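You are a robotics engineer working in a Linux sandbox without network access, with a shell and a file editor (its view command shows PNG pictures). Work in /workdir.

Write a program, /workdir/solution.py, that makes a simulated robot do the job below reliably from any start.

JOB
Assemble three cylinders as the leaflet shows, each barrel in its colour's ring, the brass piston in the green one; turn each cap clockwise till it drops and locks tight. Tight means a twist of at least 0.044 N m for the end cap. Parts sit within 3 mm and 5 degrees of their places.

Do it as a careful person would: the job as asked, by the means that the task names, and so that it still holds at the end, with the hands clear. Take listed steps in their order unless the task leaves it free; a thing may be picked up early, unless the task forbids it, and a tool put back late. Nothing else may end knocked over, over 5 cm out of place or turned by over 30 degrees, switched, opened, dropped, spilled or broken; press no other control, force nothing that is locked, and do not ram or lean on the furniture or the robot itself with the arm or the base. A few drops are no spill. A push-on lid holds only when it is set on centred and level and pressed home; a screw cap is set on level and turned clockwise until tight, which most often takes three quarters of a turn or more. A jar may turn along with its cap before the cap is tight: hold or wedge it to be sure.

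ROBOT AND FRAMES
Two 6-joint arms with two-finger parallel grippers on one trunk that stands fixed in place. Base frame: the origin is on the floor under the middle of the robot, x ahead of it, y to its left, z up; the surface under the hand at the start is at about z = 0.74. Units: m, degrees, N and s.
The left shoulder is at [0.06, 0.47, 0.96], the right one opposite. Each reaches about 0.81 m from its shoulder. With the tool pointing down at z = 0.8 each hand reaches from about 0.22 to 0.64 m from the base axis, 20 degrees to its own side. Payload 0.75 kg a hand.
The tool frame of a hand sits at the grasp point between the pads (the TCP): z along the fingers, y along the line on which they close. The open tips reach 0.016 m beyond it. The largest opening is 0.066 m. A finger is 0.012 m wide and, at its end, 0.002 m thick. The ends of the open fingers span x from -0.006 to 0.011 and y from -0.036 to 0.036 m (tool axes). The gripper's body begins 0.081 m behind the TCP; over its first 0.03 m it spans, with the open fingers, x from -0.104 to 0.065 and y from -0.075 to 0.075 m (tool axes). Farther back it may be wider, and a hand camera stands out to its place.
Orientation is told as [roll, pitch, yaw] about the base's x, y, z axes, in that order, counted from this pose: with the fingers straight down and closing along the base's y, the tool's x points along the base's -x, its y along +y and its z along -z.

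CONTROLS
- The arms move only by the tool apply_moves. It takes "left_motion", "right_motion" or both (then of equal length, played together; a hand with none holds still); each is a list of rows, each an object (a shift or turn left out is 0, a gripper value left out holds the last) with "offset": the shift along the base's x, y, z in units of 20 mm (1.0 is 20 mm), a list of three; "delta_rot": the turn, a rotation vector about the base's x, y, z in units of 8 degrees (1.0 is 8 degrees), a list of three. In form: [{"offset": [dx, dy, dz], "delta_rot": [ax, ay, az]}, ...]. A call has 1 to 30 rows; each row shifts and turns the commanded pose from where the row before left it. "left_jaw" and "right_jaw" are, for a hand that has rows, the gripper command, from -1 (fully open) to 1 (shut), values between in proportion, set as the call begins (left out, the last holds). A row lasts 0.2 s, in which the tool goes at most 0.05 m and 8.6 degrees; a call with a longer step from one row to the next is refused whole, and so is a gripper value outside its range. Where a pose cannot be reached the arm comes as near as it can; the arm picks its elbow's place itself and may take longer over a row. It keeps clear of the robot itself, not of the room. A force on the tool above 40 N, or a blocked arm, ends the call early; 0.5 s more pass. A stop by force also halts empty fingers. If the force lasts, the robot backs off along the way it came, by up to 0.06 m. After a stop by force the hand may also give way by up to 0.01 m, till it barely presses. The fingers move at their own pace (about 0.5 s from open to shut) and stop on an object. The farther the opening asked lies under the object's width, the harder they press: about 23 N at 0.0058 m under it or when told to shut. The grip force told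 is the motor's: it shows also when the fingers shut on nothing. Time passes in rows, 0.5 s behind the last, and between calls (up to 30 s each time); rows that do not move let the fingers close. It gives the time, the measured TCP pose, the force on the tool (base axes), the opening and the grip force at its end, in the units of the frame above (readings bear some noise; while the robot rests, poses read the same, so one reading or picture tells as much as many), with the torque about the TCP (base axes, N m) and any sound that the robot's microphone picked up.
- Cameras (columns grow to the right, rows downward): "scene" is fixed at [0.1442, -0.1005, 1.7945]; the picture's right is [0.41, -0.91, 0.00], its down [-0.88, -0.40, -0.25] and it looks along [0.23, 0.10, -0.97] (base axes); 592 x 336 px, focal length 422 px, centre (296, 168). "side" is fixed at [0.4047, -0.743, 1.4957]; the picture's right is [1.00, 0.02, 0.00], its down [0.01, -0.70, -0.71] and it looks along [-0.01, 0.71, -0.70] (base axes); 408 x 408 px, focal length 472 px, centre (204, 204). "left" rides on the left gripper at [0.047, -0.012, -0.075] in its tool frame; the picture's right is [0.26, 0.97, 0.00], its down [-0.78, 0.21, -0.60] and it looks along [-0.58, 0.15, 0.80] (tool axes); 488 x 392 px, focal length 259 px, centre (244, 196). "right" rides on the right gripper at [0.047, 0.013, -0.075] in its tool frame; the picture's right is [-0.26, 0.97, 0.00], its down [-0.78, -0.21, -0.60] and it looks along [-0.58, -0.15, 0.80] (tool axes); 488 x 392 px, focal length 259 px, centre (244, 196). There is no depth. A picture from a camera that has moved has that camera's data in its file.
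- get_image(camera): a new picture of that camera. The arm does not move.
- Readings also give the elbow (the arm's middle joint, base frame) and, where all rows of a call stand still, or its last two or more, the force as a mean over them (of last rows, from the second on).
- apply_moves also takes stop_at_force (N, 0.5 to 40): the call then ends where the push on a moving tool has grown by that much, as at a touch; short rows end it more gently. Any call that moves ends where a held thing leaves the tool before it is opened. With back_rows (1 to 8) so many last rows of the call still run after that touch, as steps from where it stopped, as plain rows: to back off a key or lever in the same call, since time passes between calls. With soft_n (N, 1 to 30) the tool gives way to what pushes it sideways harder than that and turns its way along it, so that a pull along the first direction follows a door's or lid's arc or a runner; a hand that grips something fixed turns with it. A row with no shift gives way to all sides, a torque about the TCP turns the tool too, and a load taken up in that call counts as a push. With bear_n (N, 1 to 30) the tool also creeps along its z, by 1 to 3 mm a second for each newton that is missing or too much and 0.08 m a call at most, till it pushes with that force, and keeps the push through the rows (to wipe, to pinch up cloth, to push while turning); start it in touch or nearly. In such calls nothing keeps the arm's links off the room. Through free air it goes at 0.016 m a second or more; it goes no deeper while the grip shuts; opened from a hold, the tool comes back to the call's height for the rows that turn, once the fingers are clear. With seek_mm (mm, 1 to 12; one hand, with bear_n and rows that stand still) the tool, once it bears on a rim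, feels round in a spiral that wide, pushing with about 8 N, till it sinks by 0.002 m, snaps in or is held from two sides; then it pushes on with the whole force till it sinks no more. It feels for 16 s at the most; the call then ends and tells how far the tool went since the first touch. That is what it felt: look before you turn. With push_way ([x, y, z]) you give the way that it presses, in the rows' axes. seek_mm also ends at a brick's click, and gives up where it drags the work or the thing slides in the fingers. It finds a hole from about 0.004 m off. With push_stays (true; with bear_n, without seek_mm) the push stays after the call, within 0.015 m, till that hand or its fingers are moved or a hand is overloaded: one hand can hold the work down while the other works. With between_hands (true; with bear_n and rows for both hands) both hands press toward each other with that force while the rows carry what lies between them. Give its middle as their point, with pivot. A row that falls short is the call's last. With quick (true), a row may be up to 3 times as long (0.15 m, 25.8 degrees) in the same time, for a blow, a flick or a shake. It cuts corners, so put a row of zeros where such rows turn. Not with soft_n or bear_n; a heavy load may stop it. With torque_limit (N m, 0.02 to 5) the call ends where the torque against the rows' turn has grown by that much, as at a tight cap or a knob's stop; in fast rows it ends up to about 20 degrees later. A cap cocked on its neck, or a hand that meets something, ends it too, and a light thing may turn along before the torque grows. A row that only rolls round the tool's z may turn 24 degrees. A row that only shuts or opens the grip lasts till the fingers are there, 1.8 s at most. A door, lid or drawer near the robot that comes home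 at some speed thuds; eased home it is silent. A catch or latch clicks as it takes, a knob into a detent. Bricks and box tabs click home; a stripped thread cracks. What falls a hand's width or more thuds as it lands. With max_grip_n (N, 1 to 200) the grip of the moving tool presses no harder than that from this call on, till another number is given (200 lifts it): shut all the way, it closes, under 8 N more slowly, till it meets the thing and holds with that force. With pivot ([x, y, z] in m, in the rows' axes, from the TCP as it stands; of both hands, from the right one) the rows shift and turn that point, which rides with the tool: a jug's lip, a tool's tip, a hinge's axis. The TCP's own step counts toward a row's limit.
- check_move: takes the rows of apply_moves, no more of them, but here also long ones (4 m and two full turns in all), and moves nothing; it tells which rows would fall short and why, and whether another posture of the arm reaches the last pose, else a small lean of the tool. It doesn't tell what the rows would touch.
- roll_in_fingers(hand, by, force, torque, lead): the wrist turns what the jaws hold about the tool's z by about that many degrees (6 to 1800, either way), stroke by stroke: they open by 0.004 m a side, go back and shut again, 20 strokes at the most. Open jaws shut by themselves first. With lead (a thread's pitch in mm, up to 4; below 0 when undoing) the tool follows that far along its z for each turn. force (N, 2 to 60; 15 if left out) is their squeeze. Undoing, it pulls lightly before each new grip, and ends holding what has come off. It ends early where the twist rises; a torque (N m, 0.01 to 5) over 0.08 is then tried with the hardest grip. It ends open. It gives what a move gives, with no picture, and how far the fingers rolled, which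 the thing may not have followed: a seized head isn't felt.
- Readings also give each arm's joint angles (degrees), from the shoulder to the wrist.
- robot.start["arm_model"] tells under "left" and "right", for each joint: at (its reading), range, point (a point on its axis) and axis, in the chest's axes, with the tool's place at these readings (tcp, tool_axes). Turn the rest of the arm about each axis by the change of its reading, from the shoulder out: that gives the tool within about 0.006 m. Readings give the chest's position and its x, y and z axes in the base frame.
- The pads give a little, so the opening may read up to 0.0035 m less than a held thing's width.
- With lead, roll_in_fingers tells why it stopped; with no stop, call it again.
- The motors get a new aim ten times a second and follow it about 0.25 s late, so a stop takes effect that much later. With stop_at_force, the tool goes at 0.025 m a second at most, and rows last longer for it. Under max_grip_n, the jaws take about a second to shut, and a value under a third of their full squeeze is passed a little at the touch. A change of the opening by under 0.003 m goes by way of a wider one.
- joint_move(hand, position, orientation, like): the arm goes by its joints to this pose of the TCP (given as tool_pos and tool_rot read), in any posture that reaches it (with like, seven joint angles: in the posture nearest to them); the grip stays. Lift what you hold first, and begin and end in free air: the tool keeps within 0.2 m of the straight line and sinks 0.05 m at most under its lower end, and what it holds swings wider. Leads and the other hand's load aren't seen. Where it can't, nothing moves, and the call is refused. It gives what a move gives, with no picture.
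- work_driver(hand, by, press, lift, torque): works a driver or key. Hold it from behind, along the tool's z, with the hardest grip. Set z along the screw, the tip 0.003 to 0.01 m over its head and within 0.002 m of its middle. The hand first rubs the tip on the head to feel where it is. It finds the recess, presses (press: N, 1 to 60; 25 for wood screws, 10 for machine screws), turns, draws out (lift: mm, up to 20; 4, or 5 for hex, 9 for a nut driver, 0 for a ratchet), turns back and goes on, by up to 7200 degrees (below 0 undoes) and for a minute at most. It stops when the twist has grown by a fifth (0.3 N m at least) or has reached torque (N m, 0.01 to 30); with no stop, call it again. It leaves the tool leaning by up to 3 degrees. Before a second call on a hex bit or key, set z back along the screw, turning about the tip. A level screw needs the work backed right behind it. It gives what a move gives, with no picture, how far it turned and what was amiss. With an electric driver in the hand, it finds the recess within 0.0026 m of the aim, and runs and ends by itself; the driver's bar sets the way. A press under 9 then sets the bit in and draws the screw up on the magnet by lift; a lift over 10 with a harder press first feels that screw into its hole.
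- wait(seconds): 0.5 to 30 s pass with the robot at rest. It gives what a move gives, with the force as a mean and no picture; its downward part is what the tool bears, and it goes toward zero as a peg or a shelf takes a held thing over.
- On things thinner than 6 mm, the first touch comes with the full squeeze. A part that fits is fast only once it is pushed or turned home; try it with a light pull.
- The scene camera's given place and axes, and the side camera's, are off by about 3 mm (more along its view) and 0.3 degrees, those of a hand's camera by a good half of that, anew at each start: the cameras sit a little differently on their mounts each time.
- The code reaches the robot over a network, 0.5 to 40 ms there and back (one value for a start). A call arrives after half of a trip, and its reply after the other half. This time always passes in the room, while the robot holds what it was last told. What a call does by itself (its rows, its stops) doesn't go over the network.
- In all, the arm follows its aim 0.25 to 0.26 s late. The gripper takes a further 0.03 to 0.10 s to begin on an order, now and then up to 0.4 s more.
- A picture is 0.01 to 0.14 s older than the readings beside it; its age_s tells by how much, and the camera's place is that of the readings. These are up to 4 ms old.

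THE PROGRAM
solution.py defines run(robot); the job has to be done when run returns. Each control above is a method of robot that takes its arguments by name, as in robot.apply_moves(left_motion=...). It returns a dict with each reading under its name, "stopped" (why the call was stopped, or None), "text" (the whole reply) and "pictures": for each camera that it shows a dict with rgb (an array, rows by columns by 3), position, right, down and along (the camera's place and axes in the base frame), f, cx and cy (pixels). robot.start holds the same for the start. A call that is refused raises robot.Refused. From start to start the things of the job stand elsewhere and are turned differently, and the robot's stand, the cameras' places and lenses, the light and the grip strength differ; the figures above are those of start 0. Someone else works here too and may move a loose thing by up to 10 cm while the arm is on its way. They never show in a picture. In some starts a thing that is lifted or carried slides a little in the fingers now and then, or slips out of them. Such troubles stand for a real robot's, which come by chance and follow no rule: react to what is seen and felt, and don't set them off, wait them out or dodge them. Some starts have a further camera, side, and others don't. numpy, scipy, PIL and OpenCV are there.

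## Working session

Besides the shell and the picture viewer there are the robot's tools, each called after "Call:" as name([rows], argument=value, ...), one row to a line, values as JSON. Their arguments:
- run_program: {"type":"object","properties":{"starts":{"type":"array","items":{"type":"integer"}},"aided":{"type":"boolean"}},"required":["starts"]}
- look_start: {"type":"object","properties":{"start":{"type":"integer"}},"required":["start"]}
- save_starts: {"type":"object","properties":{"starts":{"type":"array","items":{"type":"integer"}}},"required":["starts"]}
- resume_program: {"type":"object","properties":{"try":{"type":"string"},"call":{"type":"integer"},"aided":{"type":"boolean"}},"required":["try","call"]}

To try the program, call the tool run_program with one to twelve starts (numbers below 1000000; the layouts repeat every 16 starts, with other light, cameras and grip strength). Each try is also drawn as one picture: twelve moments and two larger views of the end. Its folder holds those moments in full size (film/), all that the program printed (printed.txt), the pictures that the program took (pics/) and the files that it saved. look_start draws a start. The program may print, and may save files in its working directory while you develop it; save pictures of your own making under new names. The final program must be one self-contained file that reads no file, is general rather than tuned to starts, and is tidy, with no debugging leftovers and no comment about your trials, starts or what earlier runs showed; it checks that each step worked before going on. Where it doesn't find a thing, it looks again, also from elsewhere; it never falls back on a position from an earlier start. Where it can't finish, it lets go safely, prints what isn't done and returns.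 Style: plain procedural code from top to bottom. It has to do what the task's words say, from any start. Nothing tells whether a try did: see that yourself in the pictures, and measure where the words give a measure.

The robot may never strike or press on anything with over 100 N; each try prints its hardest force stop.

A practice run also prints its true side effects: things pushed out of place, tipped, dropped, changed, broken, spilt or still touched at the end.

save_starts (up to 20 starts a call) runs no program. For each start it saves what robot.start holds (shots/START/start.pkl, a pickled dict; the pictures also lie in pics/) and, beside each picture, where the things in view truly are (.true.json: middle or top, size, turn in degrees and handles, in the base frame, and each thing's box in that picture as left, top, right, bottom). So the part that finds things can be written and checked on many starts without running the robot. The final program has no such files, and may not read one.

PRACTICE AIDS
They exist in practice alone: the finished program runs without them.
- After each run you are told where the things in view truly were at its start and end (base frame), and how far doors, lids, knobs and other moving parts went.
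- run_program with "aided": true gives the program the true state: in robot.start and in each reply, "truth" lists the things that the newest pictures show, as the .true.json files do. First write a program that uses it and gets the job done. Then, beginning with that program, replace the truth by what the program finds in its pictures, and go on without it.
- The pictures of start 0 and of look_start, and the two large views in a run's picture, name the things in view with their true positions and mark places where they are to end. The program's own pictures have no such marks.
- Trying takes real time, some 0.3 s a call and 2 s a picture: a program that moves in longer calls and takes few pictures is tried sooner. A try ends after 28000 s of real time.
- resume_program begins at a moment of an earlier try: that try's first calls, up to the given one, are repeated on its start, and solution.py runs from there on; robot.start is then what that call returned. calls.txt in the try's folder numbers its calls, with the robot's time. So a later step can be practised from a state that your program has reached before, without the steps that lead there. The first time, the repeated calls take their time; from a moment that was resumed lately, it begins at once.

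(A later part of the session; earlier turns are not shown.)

View /workdir/v/a.png

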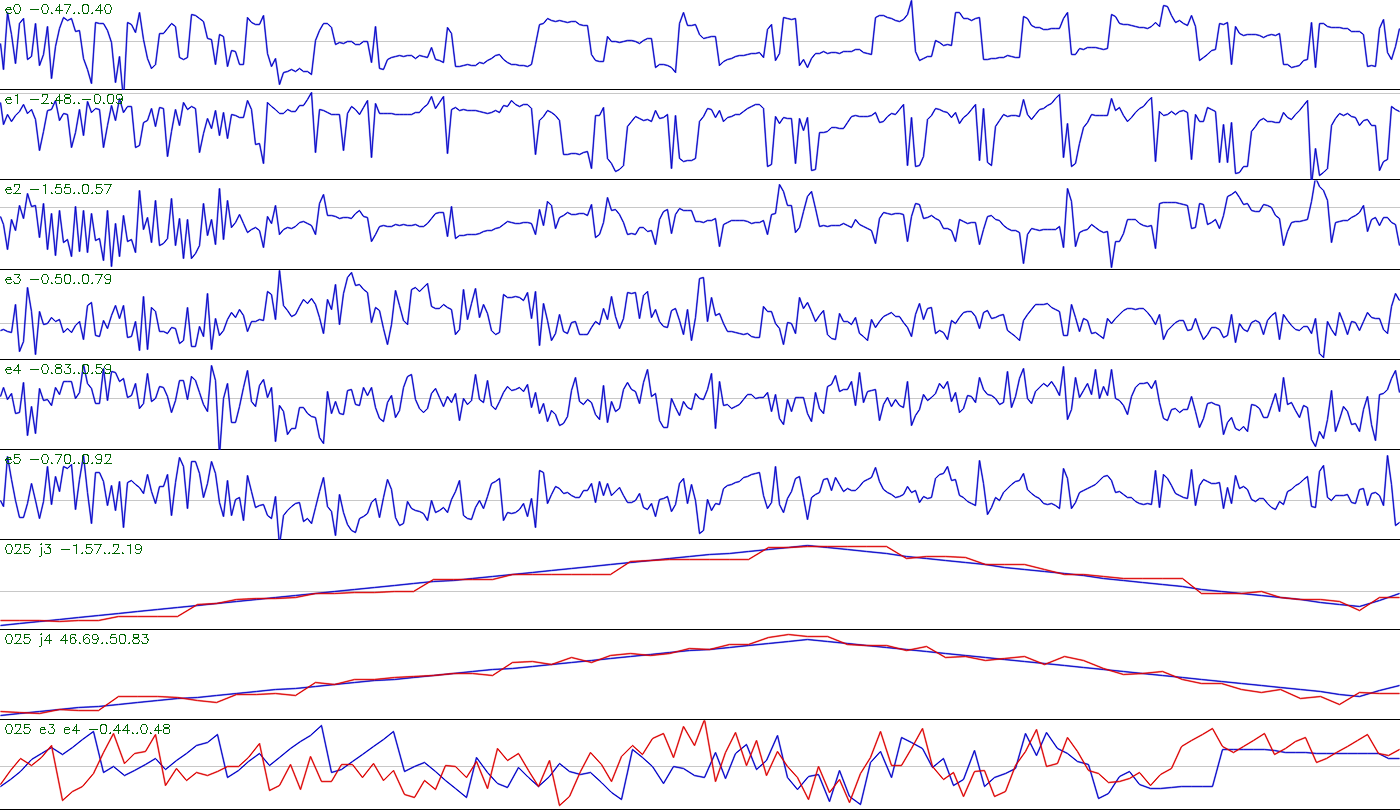

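```bash
cd /workdir && ls && wc -l lib/*.py dev/*.py exp/*.py && cat lib/a_kin.py lib/b_move.py
```

```text
build.py
dev
exp
lib
lib_old1
pics
runs
shots
solution.py
start0
v
   138 lib/a_kin.py
   124 lib/b_move.py
   333 lib/c_see.py
   133 lib/d_find.py
   140 lib/e_plan.py
   180 lib/f_survey.py
   369 lib/g_handle.py
    61 lib/h_run.py
    55 dev/L.py
    52 dev/base0.py
    95 dev/devwrap.py
    10 dev/ed.py
    68 dev/fitjig.py
    20 dev/layouts.py
    18 dev/m.py
    15 dev/mont.py
    10 dev/plot.py
    19 dev/rect.py
    13 dev/show.py
     7 dev/t1.py
    14 dev/t10.py
    21 dev/t11.py
    10 dev/t12.py
    20 dev/t13.py
     6 dev/t14.py
    10 dev/t15.py
    16 dev/t16.py
    10 dev/t17.py
    27 dev/t18.py
    14 dev/t2.py
    15 dev/t3.py
    25 dev/t4.py
     8 dev/t5.py
    13 dev/t6.py
    45 dev/t7.py
    29 dev/t8.py
    47 dev/t9.py
     6 dev/tr.py
    45 dev/vis0.py
    40 exp/e1.py
    59 exp/e1run.py
    95 exp/e2.py
    15 exp/x.py
  2450 total
"""Assembles three cylinders in the jig: barrels, then pistons, then springs, then bayonet caps.

Poses are 4 x 4 matrices in the base frame, lengths are metres and joint angles radians.
"""
import itertools

import cv2
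import numpy as np
from scipy.spatial.transform import Rotation

MM = 0.001
DEG = np.pi / 180
TABLE = 0.74
SIDES = {"left": 1, "right": -1}


# ---------------------------------------------------------------- poses

def frame(place=(0, 0, 0), axes=np.eye(3)):
    pose = np.eye(4)
    pose[:3, :3], pose[:3, 3] = axes, place
    return pose


def rot_y(angle):
    c, s = np.cos(angle), np.sin(angle)
    return np.array([[c, 0, s], [0, 1, 0], [-s, 0, c]])


def rot_z(angle):
    c, s = np.cos(angle), np.sin(angle)
    return np.array([[c, -s, 0], [s, c, 0], [0, 0, 1]])


def invert(pose):
    return frame(-pose[:3, 3] @ pose[:3, :3], pose[:3, :3].T)


def carry(pose, points):
    """Points given in the pose's own frame, told in the frame outside it."""
    return np.asarray(points) @ pose[:3, :3].T + pose[:3, 3]


def raised(pose, height):
    return frame((0, 0, height)) @ pose


def nudged(pose, step):
    """The pose shifted by step[:3] and turned on the spot by the rotation vector step[3:]."""
    return frame(pose[:3, 3] + step[:3], Rotation.from_rotvec(step[3:]).as_matrix() @ pose[:3, :3])


def step_between(a, b):
    turn = Rotation.from_matrix(b[:3, :3] @ a[:3, :3].T).as_rotvec()
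    return np.concatenate([b[:3, 3] - a[:3, 3], turn])


def length(vectors):
    return np.linalg.norm(vectors, axis=-1)


def lean(pose):
    """Angle between the pose's z axis and the vertical."""
    return np.arccos(np.clip(pose[2, 2], -1, 1))


def bearing(way):
    return np.arctan2(way[1], way[0])


def grid(*axes):
    return np.stack(np.meshgrid(*axes, indexing="ij"), -1).reshape(-1, len(axes))


# ---------------------------------------------------------------- arm model

SHOULDER = {"left": np.array([0.06, 0.47, 0.96]), "right": np.array([0.06, -0.47, 0.96])}
UPPER_ARM, FOREARM, WRIST, ELBOW_CRANK = 0.30585, 0.3, 0.1997, 11.227 * DEG
JOINT_SIGNS = {"left": np.array([-1, 1, 1, -1, 1, -1]), "right": np.ones(6)}
JOINT_LOW = np.array([-120, -70, 30, -120, 14, -170]) * DEG
JOINT_HIGH = np.array([120, 66, 160, 120, 120, 170]) * DEG
# Spread of the arm's errors: joint offsets, sag per metre of lever, shift of the stand.
ERROR_SPREAD = np.r_[np.array([2, 1, 1, 3, 2, 3]) * DEG, np.array([0.01, 1, 2, 6, 6, 0.01]) * DEG,
                     12 * MM, 12 * MM, 5 * MM]


def forward(hand, q):
    """Tool pose for the joints waist, shoulder, elbow, forearm roll, wrist pitch and wrist roll."""
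    forearm = rot_z(q[0]) @ rot_y(q[1] + q[2])
    axes = forearm @ rot_z(q[3]) @ rot_y(q[4]) @ rot_z(q[5])
    upper = rot_z(q[0]) @ rot_y(q[1] + ELBOW_CRANK)
    return frame(SHOULDER[hand] + UPPER_ARM * upper[:, 2] + FOREARM * forearm[:, 2] + WRIST * axes[:, 2], axes)


def inverse(hand, pose):
    """Joints for a tool pose; beyond reach, those of the stretched arm."""
    wrist = pose[:3, 3] - WRIST * pose[:3, 2] - SHOULDER[hand]
    bend = np.arccos(np.clip((wrist @ wrist - UPPER_ARM ** 2 - FOREARM ** 2) / (2 * UPPER_ARM * FOREARM), -1, 1))
    waist = np.arctan2(wrist[1], wrist[0])
    upper = (np.arctan2(np.hypot(*wrist[:2]), wrist[2])
             - np.arctan2(FOREARM * np.sin(bend), UPPER_ARM + FOREARM * np.cos(bend)))
    rest = (rot_z(waist) @ rot_y(upper + bend)).T @ pose[:3, :3]
    return np.array([waist, upper - ELBOW_CRANK, bend + ELBOW_CRANK, np.arctan2(rest[1, 2], rest[0, 2]),
                     np.arccos(np.clip(rest[2, 2], -1, 1)), np.arctan2(rest[2, 1], -rest[2, 0])])


def jacobian(q, point=(0, 0, 0)):
    """Shift of a point of the tool, and turn of the tool, for a unit turn of each joint."""
    waist = rot_z(q[0])
    forearm = waist @ rot_y(q[1] + q[2])
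    rolled = forearm @ rot_z(q[3])
    tool = rolled @ rot_y(q[4]) @ rot_z(q[5])
    elbow = UPPER_ARM * (waist @ rot_y(q[1] + ELBOW_CRANK))[:, 2]
    wrist = elbow + FOREARM * forearm[:, 2]
    axes = np.array([waist[:, 2], waist[:, 1], waist[:, 1], forearm[:, 2], rolled[:, 1], tool[:, 2]])
    pivots = np.array([np.zeros(3), np.zeros(3), elbow, wrist, wrist, wrist])
    return np.vstack([np.cross(axes, wrist + WRIST * tool[:, 2] + tool @ point - pivots).T, axes.T])


def joint_error(arm, q):
    return arm["errors"][:6] - arm["errors"][6:12] * jacobian(q)[2]


def true_pose(arm, q=None):
    """Where the tool truly is when its joints read q (by default, as they read now)."""
    q = arm["q"] if q is None else q
    return frame(arm["errors"][12:]) @ forward(arm["hand"], q + joint_error(arm, q))


def joints_for(arm, pose):
    """The joint readings at which the tool truly has this pose."""
    q = inverse(arm["hand"], frame(-arm["errors"][12:]) @ pose)
    return q - joint_error(arm, q - arm["errors"][:6])


def outward(arm, place):
    """Level axes whose x points from the arm's shoulder to the place."""
    return rot_z(bearing(place - SHOULDER[arm["hand"]]))


# ---------------------------------------------------------------- motion

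# Half the dead band that friction gives each joint, and the joints' stiffness in N m per radian.
PLAY = np.array([0.17, 0.48, 0.28, 0.1, 0.12, 0.1]) * DEG
STIFFNESS = np.array([45, 260, 240, 60, 55, 10])
FULL_OPENING = 66 * MM
PINCH = np.array([4.2, 0, 12]) * MM


def new_arm(robot, hand):
    arm = {"robot": robot, "hand": hand, "errors": np.zeros(len(ERROR_SPREAD)), "sightings": [],
           "side": np.zeros(6), "lag": np.zeros(6), "held": None, "parked": False, "camera known": False}
    take_readings(arm, robot.start)
    arm["aim"] = arm["command"] = arm["q"]
    arm["mount"] = invert(forward(hand, arm["q"])) @ camera_pose(robot.start["pictures"][hand])
    return arm


def take_readings(arm, reply):
    """Notes a reply's readings; the tool pose and the joint angles are merged into one set of joints."""
    hand = arm["hand"]
    axes = Rotation.from_euler("xyz", reply[hand + "_tool_rot"], degrees=True).as_matrix() @ rot_y(np.pi)
    q = np.radians(np.delete(reply[hand + "_joint angles"], 2)) * JOINT_SIGNS[hand]
    weight = np.repeat([DEG / MM, 1], 3)
    miss = step_between(forward(hand, q), frame(reply[hand + "_tool_pos"], axes)) * weight
    system = np.vstack([jacobian(q) * weight[:, None], np.eye(6)])
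    arm["q"] = q + np.linalg.lstsq(system, np.r_[miss, np.zeros(6)], rcond=None)[0]
    arm["opening"] = reply[hand + "_grip_width"]
    arm["reply"] = reply


def hold_here(arm):
    """Commands the pose that the arm has, so that its command is known again after a stop."""
    arm["aim"], arm["side"] = arm["q"], np.zeros(6)
    arm["command"] = arm["q"] + arm["lag"]
    pose = forward(arm["hand"], arm["command"])
    angles = Rotation.from_matrix(pose[:3, :3] @ rot_y(np.pi)).as_euler("xyz", degrees=True)
    take_readings(arm, arm["robot"].joint_move(
        hand=arm["hand"], position=pose[:3, 3].tolist(), orientation=angles.tolist(),
        like=list(arm["reply"][arm["hand"] + "_joint angles"])))


def send(arm, rows, **options):
    for first in range(0, len(rows), 30):
        reply = arm["robot"].apply_moves(**{arm["hand"] + "_motion": rows[first:first + 30]}, **options)
        take_readings(arm, reply)
        if reply["stopped"]:
            hold_here(arm)
            if any(rows):
                raise RuntimeError(reply["stopped"])
    return reply


def rows_between(hand, start, end):
    """Rows that lead evenly from one set of joints to another."""
    count = 1
    while True:
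        poses = [forward(hand, q) for q in np.linspace(start, end, count + 1)]
        steps = np.array([step_between(a, b) for a, b in zip(poses, poses[1:])])
        excess = max(length(steps[:, :3]).max() / 0.04, length(steps[:, 3:]).max() / (8.4 * DEG))
        if excess <= 1:
            return [{"offset": (s[:3] / 0.02).tolist(), "delta_rot": (s[3:] / (8 * DEG)).tolist()} for s in steps]
        count = int(np.ceil(count * excess))


def drive(arm, path, rest=2, push=0.0, **options):
    """Follows a list of joint readings, allowing for friction, while bearing down with push newtons."""
    rows = []
    for q, force in zip(path, np.broadcast_to(push, len(path))):
        arm["side"] = np.clip(arm["side"] + (q - arm["aim"]) / (0.02 * DEG), -1, 1)
        if force:
            arm["side"][1] = 1
        command = q + arm["lag"] + arm["side"] * PLAY - force * jacobian(q, PINCH)[2] / STIFFNESS
        rows += rows_between(arm["hand"], arm["command"], command)
        arm["aim"], arm["command"] = q, command
    send(arm, rows + [{}] * rest, **options)


def note_lag(arm):
    """In free air: learns by how much the joints trail their command."""
    arm["lag"] = np.clip(arm["command"] - arm["side"] * PLAY - arm["q"], -5 * DEG, 5 * DEG)
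    arm["aim"] = arm["q"]


def line(arm, start, goal, pace):
    """Joints that lead the tool in a straight line, by pace at a time."""
    step = step_between(start, goal)
    count = int(max(length(step[:3]) / pace, length(step[3:]) / (7 * DEG))) + 1
    return [joints_for(arm, nudged(start, step * (i + 1) / count)) for i in range(count)]


def glide(arm, goal, pace=10 * MM, **options):
    drive(arm, line(arm, true_pose(arm, arm["aim"]), goal, pace), **options)


def settle(arm, goal, across=0.9 * MM, upward=1.6 * MM, point=PINCH, tries=6):
    """In free air: trims the joints till a point of the tool is where the goal pose has it.

    The big joints move in jerks, so the last millimetre is left to the wrist.
    """
    wanted = joints_for(arm, goal)
    weight = np.array([1, 1, 0.3, 0.02, 0.02, 0.02])
    for _ in range(tries):
        note_lag(arm)
        pose = true_pose(arm)
        miss = np.r_[carry(goal, point) - carry(pose, point), step_between(pose, goal)[3:]]
        if length(miss[:2]) < across and abs(miss[2]) < upward and length(miss[3:]) < DEG + across / WRIST:
            return True
        step = wanted - arm["q"]
        free = np.array([abs(step[0]) > 0.22 * DEG, abs(miss[2]) > upward, abs(step[2]) > 0.7 * DEG, 1, 1, 1], bool)
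        free[1] |= free[2]
        system = jacobian(arm["q"], point) * free * weight[:, None]
        drive(arm, [arm["q"] + 0.8 * np.linalg.lstsq(system, miss * weight, rcond=None)[0]], rest=1)
    return False


def jaw_order(arm, opening, force=200):
    return {arm["hand"] + "_jaw": float(np.clip(1 - 2 * opening / FULL_OPENING, -1, 1)), "max_grip_n": force}


def set_jaws(arm, opening, force=200, rows=4):
    send(arm, [{}] * rows, **jaw_order(arm, opening, force))
```

```bash
cd /workdir && cat lib/c_see.py lib/d_find.py
```

```text
# ---------------------------------------------------------------- shapes

def circle(radius, z, y=0.0, count=None):
    """Points of a level circle, each followed by its tangent."""
    angle = np.linspace(0, 2 * np.pi, count or int(np.clip(radius * 4, 12, 64)), endpoint=False)
    c, s = np.cos(angle), np.sin(angle)
    return np.column_stack([radius * c * MM, (y + radius * s) * MM, np.full_like(c, z * MM), -s, c, 0 * c])


def segment(start, end, count):
    way = np.subtract(end, start)
    points = start + (np.arange(count)[:, None] + 0.5) / count * way
    return np.hstack([points * MM, np.tile(way / length(way), (count, 1))])


def make_shape(edges, tubes=(), walls=()):
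    """A shape from millimetres: its edges, the solid tubes (y, outer, inner, bottom, top) that hide
    what lies behind them, and the round walls (radius, bottom, top) whose outlines show."""
    return {"edges": np.vstack(edges), "tubes": np.reshape(tubes, (-1, 5)) * MM, "walls": list(walls)}


def barrel_shape(bore):
    rims = [(20, 0), (20, 25), (12.55, 23.4), (bore, 23.4)]
    return make_shape([circle(*rim) for rim in rims],
                      [(0, 20, 17.7, 0, 25), (0, 12.55, bore, 0, 23.4), (0, 20, -1, 0, 3)], [(20, 0, 25)])


def piston_shape(disc):
    rims = [(disc, 0), (disc, 4.2), (3.75, 22), (1.5, 22)]
    return make_shape([circle(*rim) for rim in rims], [(0, disc, -1, 0, 4.2), (0, 3.75, -1, 0, 22)],
                      [(disc, 0, 4.2), (3.75, 4.2, 22)])


def jig_shape():
    edges, tubes = [], []
    for y in (-81, 0, 81):
        edges += [circle(27.2, 7.8, y), circle(27.2, 0, y), circle(20.7, 6.45, y), circle(20.7, 0, y)]
        tubes += [(y, 27.2, 22.05, -1, 7.8), (y, 27.2, 20.7, -1, 6.45)]
    for side in (-1, 1):
        edges += [segment((40 * side, -126, 0), (40 * side, 126, 0), 50),
                  segment((-40, 126 * side, 0), (40, 126 * side, 0), 16)]
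    return make_shape(edges, tubes)


SHAPES = {
    "jig": jig_shape(),
    "yellow barrel": barrel_shape(10.5), "green barrel": barrel_shape(8.5), "white barrel": barrel_shape(10.5),
    "red piston": piston_shape(10), "brass piston": piston_shape(8),
    "spring": make_shape([circle(7.5, 0), circle(7.5, 16)], [(0, 7.7, 6.3, 0, 16)], [(7.5, 0, 16)]),
    "cap": make_shape([circle(20, 5), circle(20, 8), circle(5, 8)], [(0, 20, 5, 5, 8)]),
}
COIL = np.array([(7 * np.cos(9 * np.pi * t), 7 * np.sin(9 * np.pi * t), 0.8 + 14.4 * t)
                 for t in np.linspace(0, 1, 91)]) * MM
PLATE, STAND = 14 * MM, 20 * MM
RING_PITCH = 81 * MM
RINGS = {"yellow": 1, "green": 0, "white": -1}
# Radius and height of each kind of part.
SIZES = {kind: (shape["tubes"][:, 1].max(), shape["tubes"][:, 4].max()) for kind, shape in SHAPES.items()}
# Half the depth, half the width and the height of the leaflet, which stands like a tent.
LEAFLET = np.array([96.5, 210, 265]) * MM
# One finger in the tool frame, in millimetres, with y counted outward from its pad.
FINGER_EDGES = [((0, 0, 16.6), (5, 0, 16.1), 10), ((-1.3, 0.1, 14.8), (-21, 5.64, -40), 40),
                ((9.9, 4.15, 12), (16.2, 18.8, -20), 30)]
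FINGER_CORNERS = np.array([(9.5, 0, 16.3), (-1.2, 0, 16.6), (9.5, 2.6, 16.3), (-1.2, 2.6, 16.6), (-21, 5.6, -40),
                           (18.8, 6, -37), (19.5, 26.6, -37), (-21, 27, -40), (-28, 6, -60), (-28, 30, -60)])
KNUCKLE_CORNERS = np.array([(18.8, 6, -36), (19.5, 27, -36), (27, 5.5, -45), (27, 27, -44), (-28, 6, -60),
                            (-28, 30, -60), (27, 5.5, -62), (27, 30, -62)])


def ring_pose(jig, ring):
    return jig @ frame((0, RINGS[ring] * RING_PITCH, 0))


def on_finger(points, side, opening):
    return (np.asarray(points) + (0, opening / 2 / MM, 0)) * (1, side, 1)


def outline(shape, eye):
    """The edges of a shape and the outlines of its walls, seen from a place in its own frame."""
    pieces = [shape["edges"]]
    for radius, bottom, top in shape["walls"]:
        if length(eye[:2]) > 1.5 * radius * MM:
            for side in (-1, 1):
                angle = np.arctan2(eye[1], eye[0]) + side * np.arccos(radius * MM / length(eye[:2]))
                x, y = radius * np.cos(angle), radius * np.sin(angle)
                count = int((top - bottom) * length(eye[:2]) / length(eye) / 1.5) + 1
                pieces.append(segment((x, y, bottom), (x, y, top), count))
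    return np.vstack(pieces)


def hidden(points, eye, tubes):
    """Which points lie behind one of the tubes, seen from the eye."""
    skin = 0.12 * MM
    ray = eye - points
    rise = np.where(abs(ray[:, 2]) < 1e-9, 1e-9, ray[:, 2])
    a = (ray[:, :2] ** 2).sum(1) + 1e-15
    behind = np.zeros(len(points), bool)
    for y, outer, inner, bottom, top in tubes:
        start = points[:, :2] - (0, y)
        b, c = (start * ray[:, :2]).sum(1), (start ** 2).sum(1)
        enter, leave = np.sort(np.clip((np.array([[bottom + skin], [top - skin]]) - points[:, 2]) / rise, 0, 1), 0)
        nearest, first, last = (a * t * t + 2 * b * t + c for t in (np.clip(-b / a, enter, leave), enter, leave))
        behind |= (leave > enter) & (nearest < (outer - skin) ** 2) & (np.sqrt(np.maximum(first, last)) > inner + skin)
    return behind


# ---------------------------------------------------------------- pictures

def camera_pose(picture):
    axes = np.column_stack([picture["right"], picture["down"], picture["along"]])
    return frame(picture["position"], Rotation.from_matrix(axes).as_matrix())


def make_view(picture, camera):
    image = cv2.GaussianBlur(picture["rgb"].astype(np.float32), (0, 0), 0.6)
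    clear = np.zeros(image.shape[:2], np.float32)
    clear[4:-4, 4:-4] = 1
    return {"image": image, "clear": clear, "camera": camera, "f": picture["f"],
            "middle": np.array([picture["cx"], picture["cy"]]) - 0.5}


def project(view, points):
    local = carry(invert(view["camera"]), points)
    return local[..., :2] / np.maximum(local[..., 2:], 2 * MM) * view["f"] + view["middle"]


def sample(image, pixels):
    """The image's values at pixel places of any array shape; zero outside it."""
    flat = pixels.reshape(-1, 2).astype(np.float32)
    padded = np.vstack([flat, np.zeros((1024 - len(flat) % 1024, 2), np.float32)]).reshape(-1, 1024, 2)
    values = cv2.remap(image, padded, None, cv2.INTER_LINEAR).reshape((-1,) + image.shape[2:])
    return values[:len(flat)].reshape(pixels.shape[:-1] + image.shape[2:])


def hand_view(arm):
    """A new picture from the hand, with the fingers masked out."""
    picture = arm["robot"].get_image(camera=arm["hand"])["pictures"][arm["hand"]]
    tool = true_pose(arm)
    view = dict(make_view(picture, tool @ arm["mount"]), tool=tool, arm=arm, q=arm["q"], held=arm["held"])
    view.update(call=len(_LOG), opening=arm["opening"])  #D
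    for side, corners in itertools.product((-1, 1), (FINGER_CORNERS, KNUCKLE_CORNERS)):
        pixels = project(view, carry(tool, on_finger(corners, side, arm["opening"]) * MM))
        hull = cv2.convexHull(np.round(pixels).astype(np.int32))
        cv2.fillConvexPoly(view["clear"], hull, 0)
        cv2.polylines(view["clear"], [hull], True, 0, 7)
    return view


def visible_edges(view, shape, pose, blockers=()):
    """The outline points that a view should show: in the base frame, in pixels, and their normals."""
    eye = view["camera"][:3, 3]
    edges = outline(shape, carry(invert(pose), eye))
    points = carry(pose, edges[:, :3])
    pixels = project(view, points)
    along = project(view, carry(pose, edges[:, :3] + 0.1 * MM * edges[:, 3:])) - pixels
    normals = along[:, ::-1] * (1, -1) / (length(along)[:, None] + 1e-12)
    shown = sample(view["clear"], pixels) > 0.99
    for other, place in [(shape, pose), *blockers]:
        shown &= ~hidden(carry(invert(place), points), carry(invert(place), eye), other["tubes"])
    return points[shown], pixels[shown], normals[shown]


def edge_map(view):
    """Strength of the picture's edges, from 0 to 1, times the cosine and sine of their doubled angle."""
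    if "edges" not in view:
        dx, dy = (cv2.Sobel(view["image"], cv2.CV_32F, *order, scale=1 / 8) for order in ((1, 0), (0, 1)))
        doubled = np.dstack([(dx * dx - dy * dy).sum(2), 2 * (dx * dy).sum(2)])
        strength = np.sqrt(length(doubled))[..., None] + 1e-6
        view["edges"] = (doubled / (strength * (strength + 6))).astype(np.float32)
    return view["edges"]


def edge_match(view, pixels, normals):
    """How well the picture's edges agree with these, from -1 to 1 at each pixel."""
    doubled = np.stack([normals[..., 0] ** 2 - normals[..., 1] ** 2, 2 * normals[..., 0] * normals[..., 1]], -1)
    return (sample(edge_map(view), pixels) * doubled).sum(-1) * sample(view["clear"], pixels)


def sweep(view, shape, pose, reach, blockers=()):
    """The pose, shifted on the level by up to reach, at which the shape's outline matches best."""
    points, _, normals = visible_edges(view, shape, pose, blockers)
    pitch = 1.5 * length(pose[:3, 3] - view["camera"][:3, 3]) / view["f"]
    steps = np.arange(-int(reach / pitch), int(reach / pitch) + 1) * pitch
    shifts = grid(steps, steps, [0])
    score = edge_match(view, project(view, points + shifts[:, None]), normals).sum(1)
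    return frame(shifts[np.argmax(score - length(shifts))]) @ pose


def edges_near(view, pixels, normals, reach):
    """For each pixel, the distance along its normal to the likeliest edge within reach, or nan."""
    steps = np.arange(-reach - 1, reach + 1.01, 0.5)
    line = pixels[:, None] + steps[:, None] * normals[:, None]
    aside = (normals[:, ::-1] * (1, -1))[:, None]
    profile = sum(sample(view["image"], line + k * aside) for k in (-1, 0, 1)) / 3
    slope = length(profile[:, 2:] - profile[:, :-2])
    before, here, after = slope[:, :-2], slope[:, 1:-1], slope[:, 2:]
    peak = (here > before) & (here >= after) & (here > 4) & (sample(view["clear"], line[:, 2:-2]) > 0.5)
    offsets = steps[2:-2] + 0.25 * (before - after) / np.minimum(before - 2 * here + after, -1e-6)
    merit = peak * here * np.exp(-0.5 * (steps[2:-2] / (0.6 * reach)) ** 2)
    return np.where(peak.any(1), offsets[np.arange(len(pixels)), merit.argmax(1)], np.nan)


def pixel_slopes(view, points, normals, pivot):
    """Movement of each point along its normal in the picture, for a shift and a turn about the pivot."""
    local = carry(invert(view["camera"]), points)
    depth = local[:, 2:]
    way = np.hstack([normals, -(normals * local[:, :2]).sum(1, keepdims=True) / depth]) * view["f"] / depth
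    way = way @ view["camera"][:3, :3].T
    return np.hstack([way, np.cross(points - pivot, way)])


def fit_shape(view, shape, pose, spread, blockers=(), reaches=(4, 3, 2, 2)):
    """Fits a pose to the picture's edges; spread tells how far it may shift (mm) and turn (degrees).

    Gives the pose, the share of the outline that was found, and the information matrix of the fit.
    """
    prior = np.diag(1 / (np.array(spread) * np.repeat([MM, DEG], 3)) ** 2)
    total, share, information = np.zeros(6), 0.0, np.zeros((6, 6))
    for reach in reaches:
        current = nudged(pose, total)
        points, pixels, normals = visible_edges(view, shape, current, blockers)
        if len(points) < 12:
            return pose, 0.0, np.zeros((6, 6))
        offsets = edges_near(view, pixels, normals, reach)
        found = np.isfinite(offsets)
        slopes = pixel_slopes(view, points[found], normals[found], current[:3, 3])
        target = offsets[found] + slopes @ total
        for scale in np.linspace(reach / 2, reach / 5, 6):
            weight = 1 / (1 + ((target - slopes @ total) / scale) ** 2)
            information = slopes.T @ (slopes * weight[:, None])
            total = np.linalg.solve(information + prior, slopes.T @ (weight * target))
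        share = np.sum(abs(target - slopes @ total) < 0.7) / len(points)
    return nudged(pose, total), share, information


def darkness(view, size):
    """How much darker each pixel is than its surroundings, for things thinner than size pixels."""
    if size not in view:
        bright = view["image"] @ np.float32([0.15, 0.35, 0.5])
        disc = cv2.getStructuringElement(cv2.MORPH_ELLIPSE, (size, size))
        around = cv2.morphologyEx(bright, cv2.MORPH_CLOSE, disc)
        view[size] = (around - bright) / (around + 12) * view["clear"]
    return view[size]


def coil_match(view, pose):
    """Correlation between the dark lines in the picture and a spring drawn at this pose."""
    middle = carry(pose, (0, 0, 8 * MM))
    scale = view["f"] * MM / max(carry(invert(view["camera"]), middle)[2], 0.05)
    half = int(14 * scale) + 2
    corner = np.round(project(view, middle)).astype(int) - half
    window = np.s_[corner[1]:corner[1] + 2 * half, corner[0]:corner[0] + 2 * half]
    clear = view["clear"][window] > 0
    if corner.min() < 0 or clear.shape != (2 * half, 2 * half) or clear.mean() < 0.4:
        return 0.0
    drawn = np.zeros((6 * half, 6 * half), np.uint8)
    wire = np.round(((project(view, carry(pose, COIL)) - corner) * 3 + 1) * 16).astype(np.int32)
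    cv2.polylines(drawn, [wire], False, 255, max(1, round(3 * scale - 1)), cv2.LINE_AA, 4)
    drawn = cv2.resize(drawn, clear.shape, interpolation=cv2.INTER_AREA).astype(np.float32)
    a, b = cv2.GaussianBlur(drawn, (0, 0), 0.9)[clear], darkness(view, 4 * int(1.5 * scale) + 5)[window][clear]
    return float(np.mean((a - a.mean()) * b) / ((a.std() + 1) * np.hypot(b.std(), 0.02)))


def fit_spring(view, pose, spread, reach):
    """Fits a spring's pose within reach of a guess; gives the pose and how well it matches."""
    scale = view["f"] * MM / length(pose[:3, 3] - view["camera"][:3, 3])
    steps = np.arange(-reach, reach + 1e-6, 1.2 * MM / scale)
    shifts = grid(steps, steps, [0])
    guesses = []
    for angle in np.arange(0, 360, 45) * DEG:
        turned = pose @ frame(axes=rot_z(angle))
        dark = sample(darkness(view, 4 * int(1.5 * scale) + 5), project(view, carry(turned, COIL) + shifts[:, None]))
        guesses.append(frame(shifts[np.sqrt(dark).mean(1).argmax()]) @ turned)
    guess = max(guesses, key=lambda p: coil_match(view, p)) @ frame((0, 0, 8 * MM))
    spread = np.r_[np.array(spread) * np.repeat([MM, DEG], 3), 10]

    def placed(x):
        return nudged(guess, x[:6]) @ frame((0, 0, -8 * MM), rot_z(x[6]))

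    def merit(x):
        return coil_match(view, placed(x)) - 0.004 * np.sum((x / spread) ** 2)

    ray = guess[:3, 3] - view["camera"][:3, 3]
    moves = np.vstack([np.diag(np.minimum(spread, [0.6 * MM] * 3 + [4 * DEG] * 3 + [25 * DEG])),
                       np.r_[2 * MM * ray / length(ray), np.zeros(4)]])
    best = np.zeros(7)
    for size in (1, 1, 1, 1, 0.5, 0.5, 0.5, 0.25, 0.25):
        for move in moves * size:
            best = max((best, best + move, best - move), key=merit)
    return placed(best), coil_match(view, placed(best))


def locate(view, kind, pose, reach, spread, blockers=()):
    """A part's pose near a guess, and how sure the match is, from 0 to 1."""
    if kind == "spring":
        return fit_spring(view, pose, spread, reach)
    return fit_shape(view, SHAPES[kind], sweep(view, SHAPES[kind], pose, reach, blockers), spread, blockers)[:2]


# ---------------------------------------------------------------- calibration

def calibrate_camera(arm):
    """Finds how the camera sits on its mount from the edges of the open fingers."""
    edges = [segment(on_finger(start, side, arm["opening"]), on_finger(end, side, arm["opening"]), count)
             for side in (-1, 1) for start, end, count in FINGER_EDGES]
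    picture = arm["robot"].get_image(camera=arm["hand"])["pictures"][arm["hand"]]
    view = make_view(picture, arm["mount"])
    points, _, normals = visible_edges(view, make_shape(edges), frame())
    shifts = grid(*[np.arange(-5, 5.1, 0.5) * MM] * 3)
    score = edge_match(view, project(view, points[::3] + shifts[:, None]), normals[::3]).sum(1)
    fingers, share, _ = fit_shape(view, make_shape(edges), frame(shifts[score.argmax()]), (2, 2, 2, 0.02, 0.02, 0.02))
    if share > 0.6:
        arm.update({"mount": invert(fingers) @ arm["mount"], "camera known": True})


def learn_errors(arm, view, jig, seen, information):
    """Refits the arm's errors to all its sightings of the jig; the newest count most."""
    tool = jig @ invert(seen) @ view["tool"]
    to_jig = np.eye(6)
    to_jig[:3, 3:] = np.cross(jig[:3, 3] - tool[:3, 3], np.eye(3))
    scatter = np.linalg.inv(to_jig.T @ information @ to_jig + np.eye(6))
    arm["sightings"].append((view["q"], tool, scatter + np.diag(np.repeat([0.7 * MM, 0.25 * DEG], 3) ** 2)))
    for _ in range(2):
        normal, pull = np.diag(ERROR_SPREAD ** -2.0), -arm["errors"] / ERROR_SPREAD ** 2
        for q, pose, spread in arm["sightings"][-40:]:
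            joints = jacobian(q + joint_error(arm, q))
            slopes = np.hstack([joints, -joints * jacobian(q)[2], np.eye(6)[:, :3]])
            weighted = slopes.T @ np.linalg.inv(spread)
            normal += weighted @ slopes
            pull += weighted @ step_between(true_pose(arm, q), pose)
        arm["errors"] = arm["errors"] + np.linalg.solve(normal, pull)


# ---------------------------------------------------------------- finding things

CELL = 2 * MM
FIELD = np.stack(np.meshgrid(np.arange(0.14, 0.86, CELL), np.arange(-0.56, 0.56, CELL), [TABLE], indexing="ij"),
                 -1)[:, :, 0]
# Hue in degrees, narrowness, and the saturation at which a colour counts fully.
COLOURS = {"red": (-7, 2, 0.5), "cap": (51, 3, 0.4), "brass": (65, 1.2, 0.15), "yellow": (83, 2.5, 0.3),
           "green": (154, 1.5, 0.3), "mat": (-139, 1, 0.12)}


def colour_map(view, colour):
    """How much each pixel looks like the colour, from 0 to 1."""
    if "tint" not in view:
        r, g, b = np.log(view["image"] + 8).transpose(2, 0, 1)
        view["tint"] = r - g + 1j * (g - b)
    if colour not in view:
        if colour == "white":
            value = np.minimum((0.22 - abs(view["tint"])) / 0.08, (view["image"][..., 1] - 100) / 40)
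        else:
            hue, narrowness, full = COLOURS[colour]
            tint = view["tint"] * np.complex64(np.exp(-1j * hue * DEG))
            value = (tint.real - narrowness * abs(tint.imag)) / full
        view[colour] = np.clip(value, 0, 1) * view["clear"]
    return view[colour]


def zone_kernel(*zones):
    """A filter for maps of the field that adds up the means of round zones (weight, inner, outer radius)."""
    half = int(max(zone[2] for zone in zones) / CELL) + 1
    radius = np.hypot(*np.mgrid[-half:half + 1, -half:half + 1]) * CELL
    masks = [(weight, (radius >= inner) & (radius < outer)) for weight, inner, outer in zones]
    return sum(weight * mask / mask.sum() for weight, mask in masks)


def find_jig(view):
    """The jig's pose, from a green and a yellow ring one pitch apart, or None."""
    pixels = project(view, FIELD + (0, 0, PLATE + 7 * MM))
    kernel = zone_kernel((1, 20 * MM, 28 * MM), (-1, 0, 15 * MM), (-1, 32 * MM, 36 * MM))
    green, yellow = (cv2.filter2D(np.sqrt(sample(colour_map(view, colour), pixels)), -1, kernel).ravel()
                     for colour in ("green", "yellow"))
    places = FIELD.reshape(-1, 3) + (0, 0, PLATE)
    middle = places[green.argmax()]
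    yellow *= abs(length(places - middle) - RING_PITCH) < 8 * MM
    if green.max() < 0.25 or yellow.max() < 0.15:
        return None
    return frame(middle, rot_z(bearing(places[yellow.argmax()] - middle) - np.pi / 2))


def find_leaflet(views, jig):
    """The leaflet's pose, as that of the white sheet that stands out best against the mat."""
    depth, width, height = LEAFLET
    slope = np.array([[depth, 0, height] / np.hypot(depth, height), [0, 1, 0]])
    best = np.array([jig[0, 3] + 0.3, jig[1, 3], 0])
    for pitch, count in ((16 * MM, 12), (6 * MM, 4), (3 * MM, 3)):
        border = [np.vstack([grid([inset], np.linspace(-0.95, 0.95, 16) * width),
                             grid(np.linspace(0.02, 0.15, 8), [inset - width, width - inset])]) @ slope - (depth, 0, 0)
                  for inset in (pitch + 2 * MM, -pitch - 2 * MM)]
        steps = np.arange(-count, count + 1) * pitch
        places = grid(best[0] + steps, best[1] + steps, [TABLE])
        turns = best[2] + steps / width * 0.7
        score = np.zeros((len(turns), len(places)))
        for view, (i, turn) in itertools.product(views, enumerate(turns)):
            contrast = colour_map(view, "white") - colour_map(view, "mat")
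            inside, outside = (sample(contrast, project(view, points @ rot_z(turn).T + places[:, None])).sum(1)
                               for points in border)
            score[i] += inside - outside
        i, j = np.unravel_index(score.argmax(), score.shape)
        best = np.r_[places[j, :2], turns[i]]
    return frame((*best[:2], TABLE), rot_z(best[2]))


def cover(view, mask, points, border=1):
    """Blanks in a mask of the picture all that lies among these points."""
    hull = cv2.convexHull(np.round(np.clip(project(view, points), -20000, 20000)).astype(np.int32))
    cv2.fillConvexPoly(mask, hull, 0)
    cv2.polylines(mask, [hull], True, 0, border)


def likeness(view, kind):
    """How much each pixel looks like a part of this kind, from 0 to 1."""
    size = 4 * int(2 * view["f"] * MM / (view["camera"][2, 3] - TABLE)) + 7
    if kind == "spring":
        others = sum(colour_map(view, colour) for colour in ("red", "cap", "brass", "green", "white"))
        lit = cv2.morphologyEx(view["image"][..., 2], cv2.MORPH_CLOSE, np.ones((size, size))) > 65
        return np.clip(4 * darkness(view, size) - 0.15, 0, 1) * lit * np.clip(1 - cv2.blur(others, (size, size)), 0.3, 1)
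    if kind == "white barrel":
        white = cv2.morphologyEx(colour_map(view, "white"), cv2.MORPH_CLOSE, np.ones((size, size)))
        return white * np.clip(8 * darkness(view, size), 0, 1.5)
    return colour_map(view, kind.split()[0])


def ground(world, kind, place):
    """The height at which a part would stand here."""
    if np.all(abs(carry(invert(world["jig"]), place)[:2]) < (0.04, 0.126)):
        return TABLE + PLATE
    on_stand = any(length(pose[:2, 3] - place[:2]) < 25 * MM for pose in world["stand"])
    return TABLE + STAND * (on_stand if world["stand"] else kind == "cap")


def colour_fits(view, kind, pose):
    """Whether the part's top has its colour, and the colour ends round it."""
    if kind == "spring":
        return True
    radius, height = np.array(SIZES[kind]) / MM
    face = circle(radius - 2, 4.2) if "piston" in kind else circle(18.8, height)
    points = carry(pose, face[:, :3])
    inside = sample(colour_map(view, kind.split()[0]), project(view, points)).sum()
    return inside > 0.45 * sample(view["clear"], project(view, points)).sum()


def spot_parts(world, view, kind):
    """The loose parts of one kind that a view seems to show."""
    radius, height = SIZES[kind]
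    marks = likeness(view, kind).astype(np.float32)
    cover(view, marks, carry(world["leaflet"], LEAFLET * [(x, y, 1 - abs(x)) for x in (-1, 0, 1) for y in (-1, 1)]))
    for part in world["fitted"]:
        cover(view, marks, carry(part["pose"], SHAPES[part["kind"]]["edges"][:, :3]), 3)
    middle = FIELD + (0, 0, STAND / 2 * (kind == "cap") + height * (0.3 if "piston" in kind else 0.6))
    kernel = zone_kernel((1, 0, radius), (-1.5, radius + 7 * MM, radius + 13 * MM))
    response = cv2.filter2D(sample(marks, project(view, middle)), -1, kernel)
    eye = view["camera"][:3, 3]
    response *= (length(FIELD - world["jig"][:3, 3]) < 0.46) & (length(FIELD - eye) < 1.6 * (eye[2] - TABLE))
    peaks = (response > 0.2) & (response == cv2.dilate(response, np.ones((15, 15))))
    parts = []
    for place in middle[peaks][np.argsort(-response[peaks])][:7]:
        guess = frame((*place[:2], ground(world, kind, place)))
        pose, score = locate(view, kind, guess, (12 if kind == "cap" else 5) * MM, (4, 4, 1, 1, 1, 0.1))
        if colour_fits(view, kind, pose):
            parts.append({"kind": kind, "pose": pose, "score": score, "range": length(place - eye)})
            parts[-1]["resp"] = response[tuple(np.round((place[:2] - FIELD[0, 0, :2]) / CELL).astype(int))]  #D
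    return parts
```

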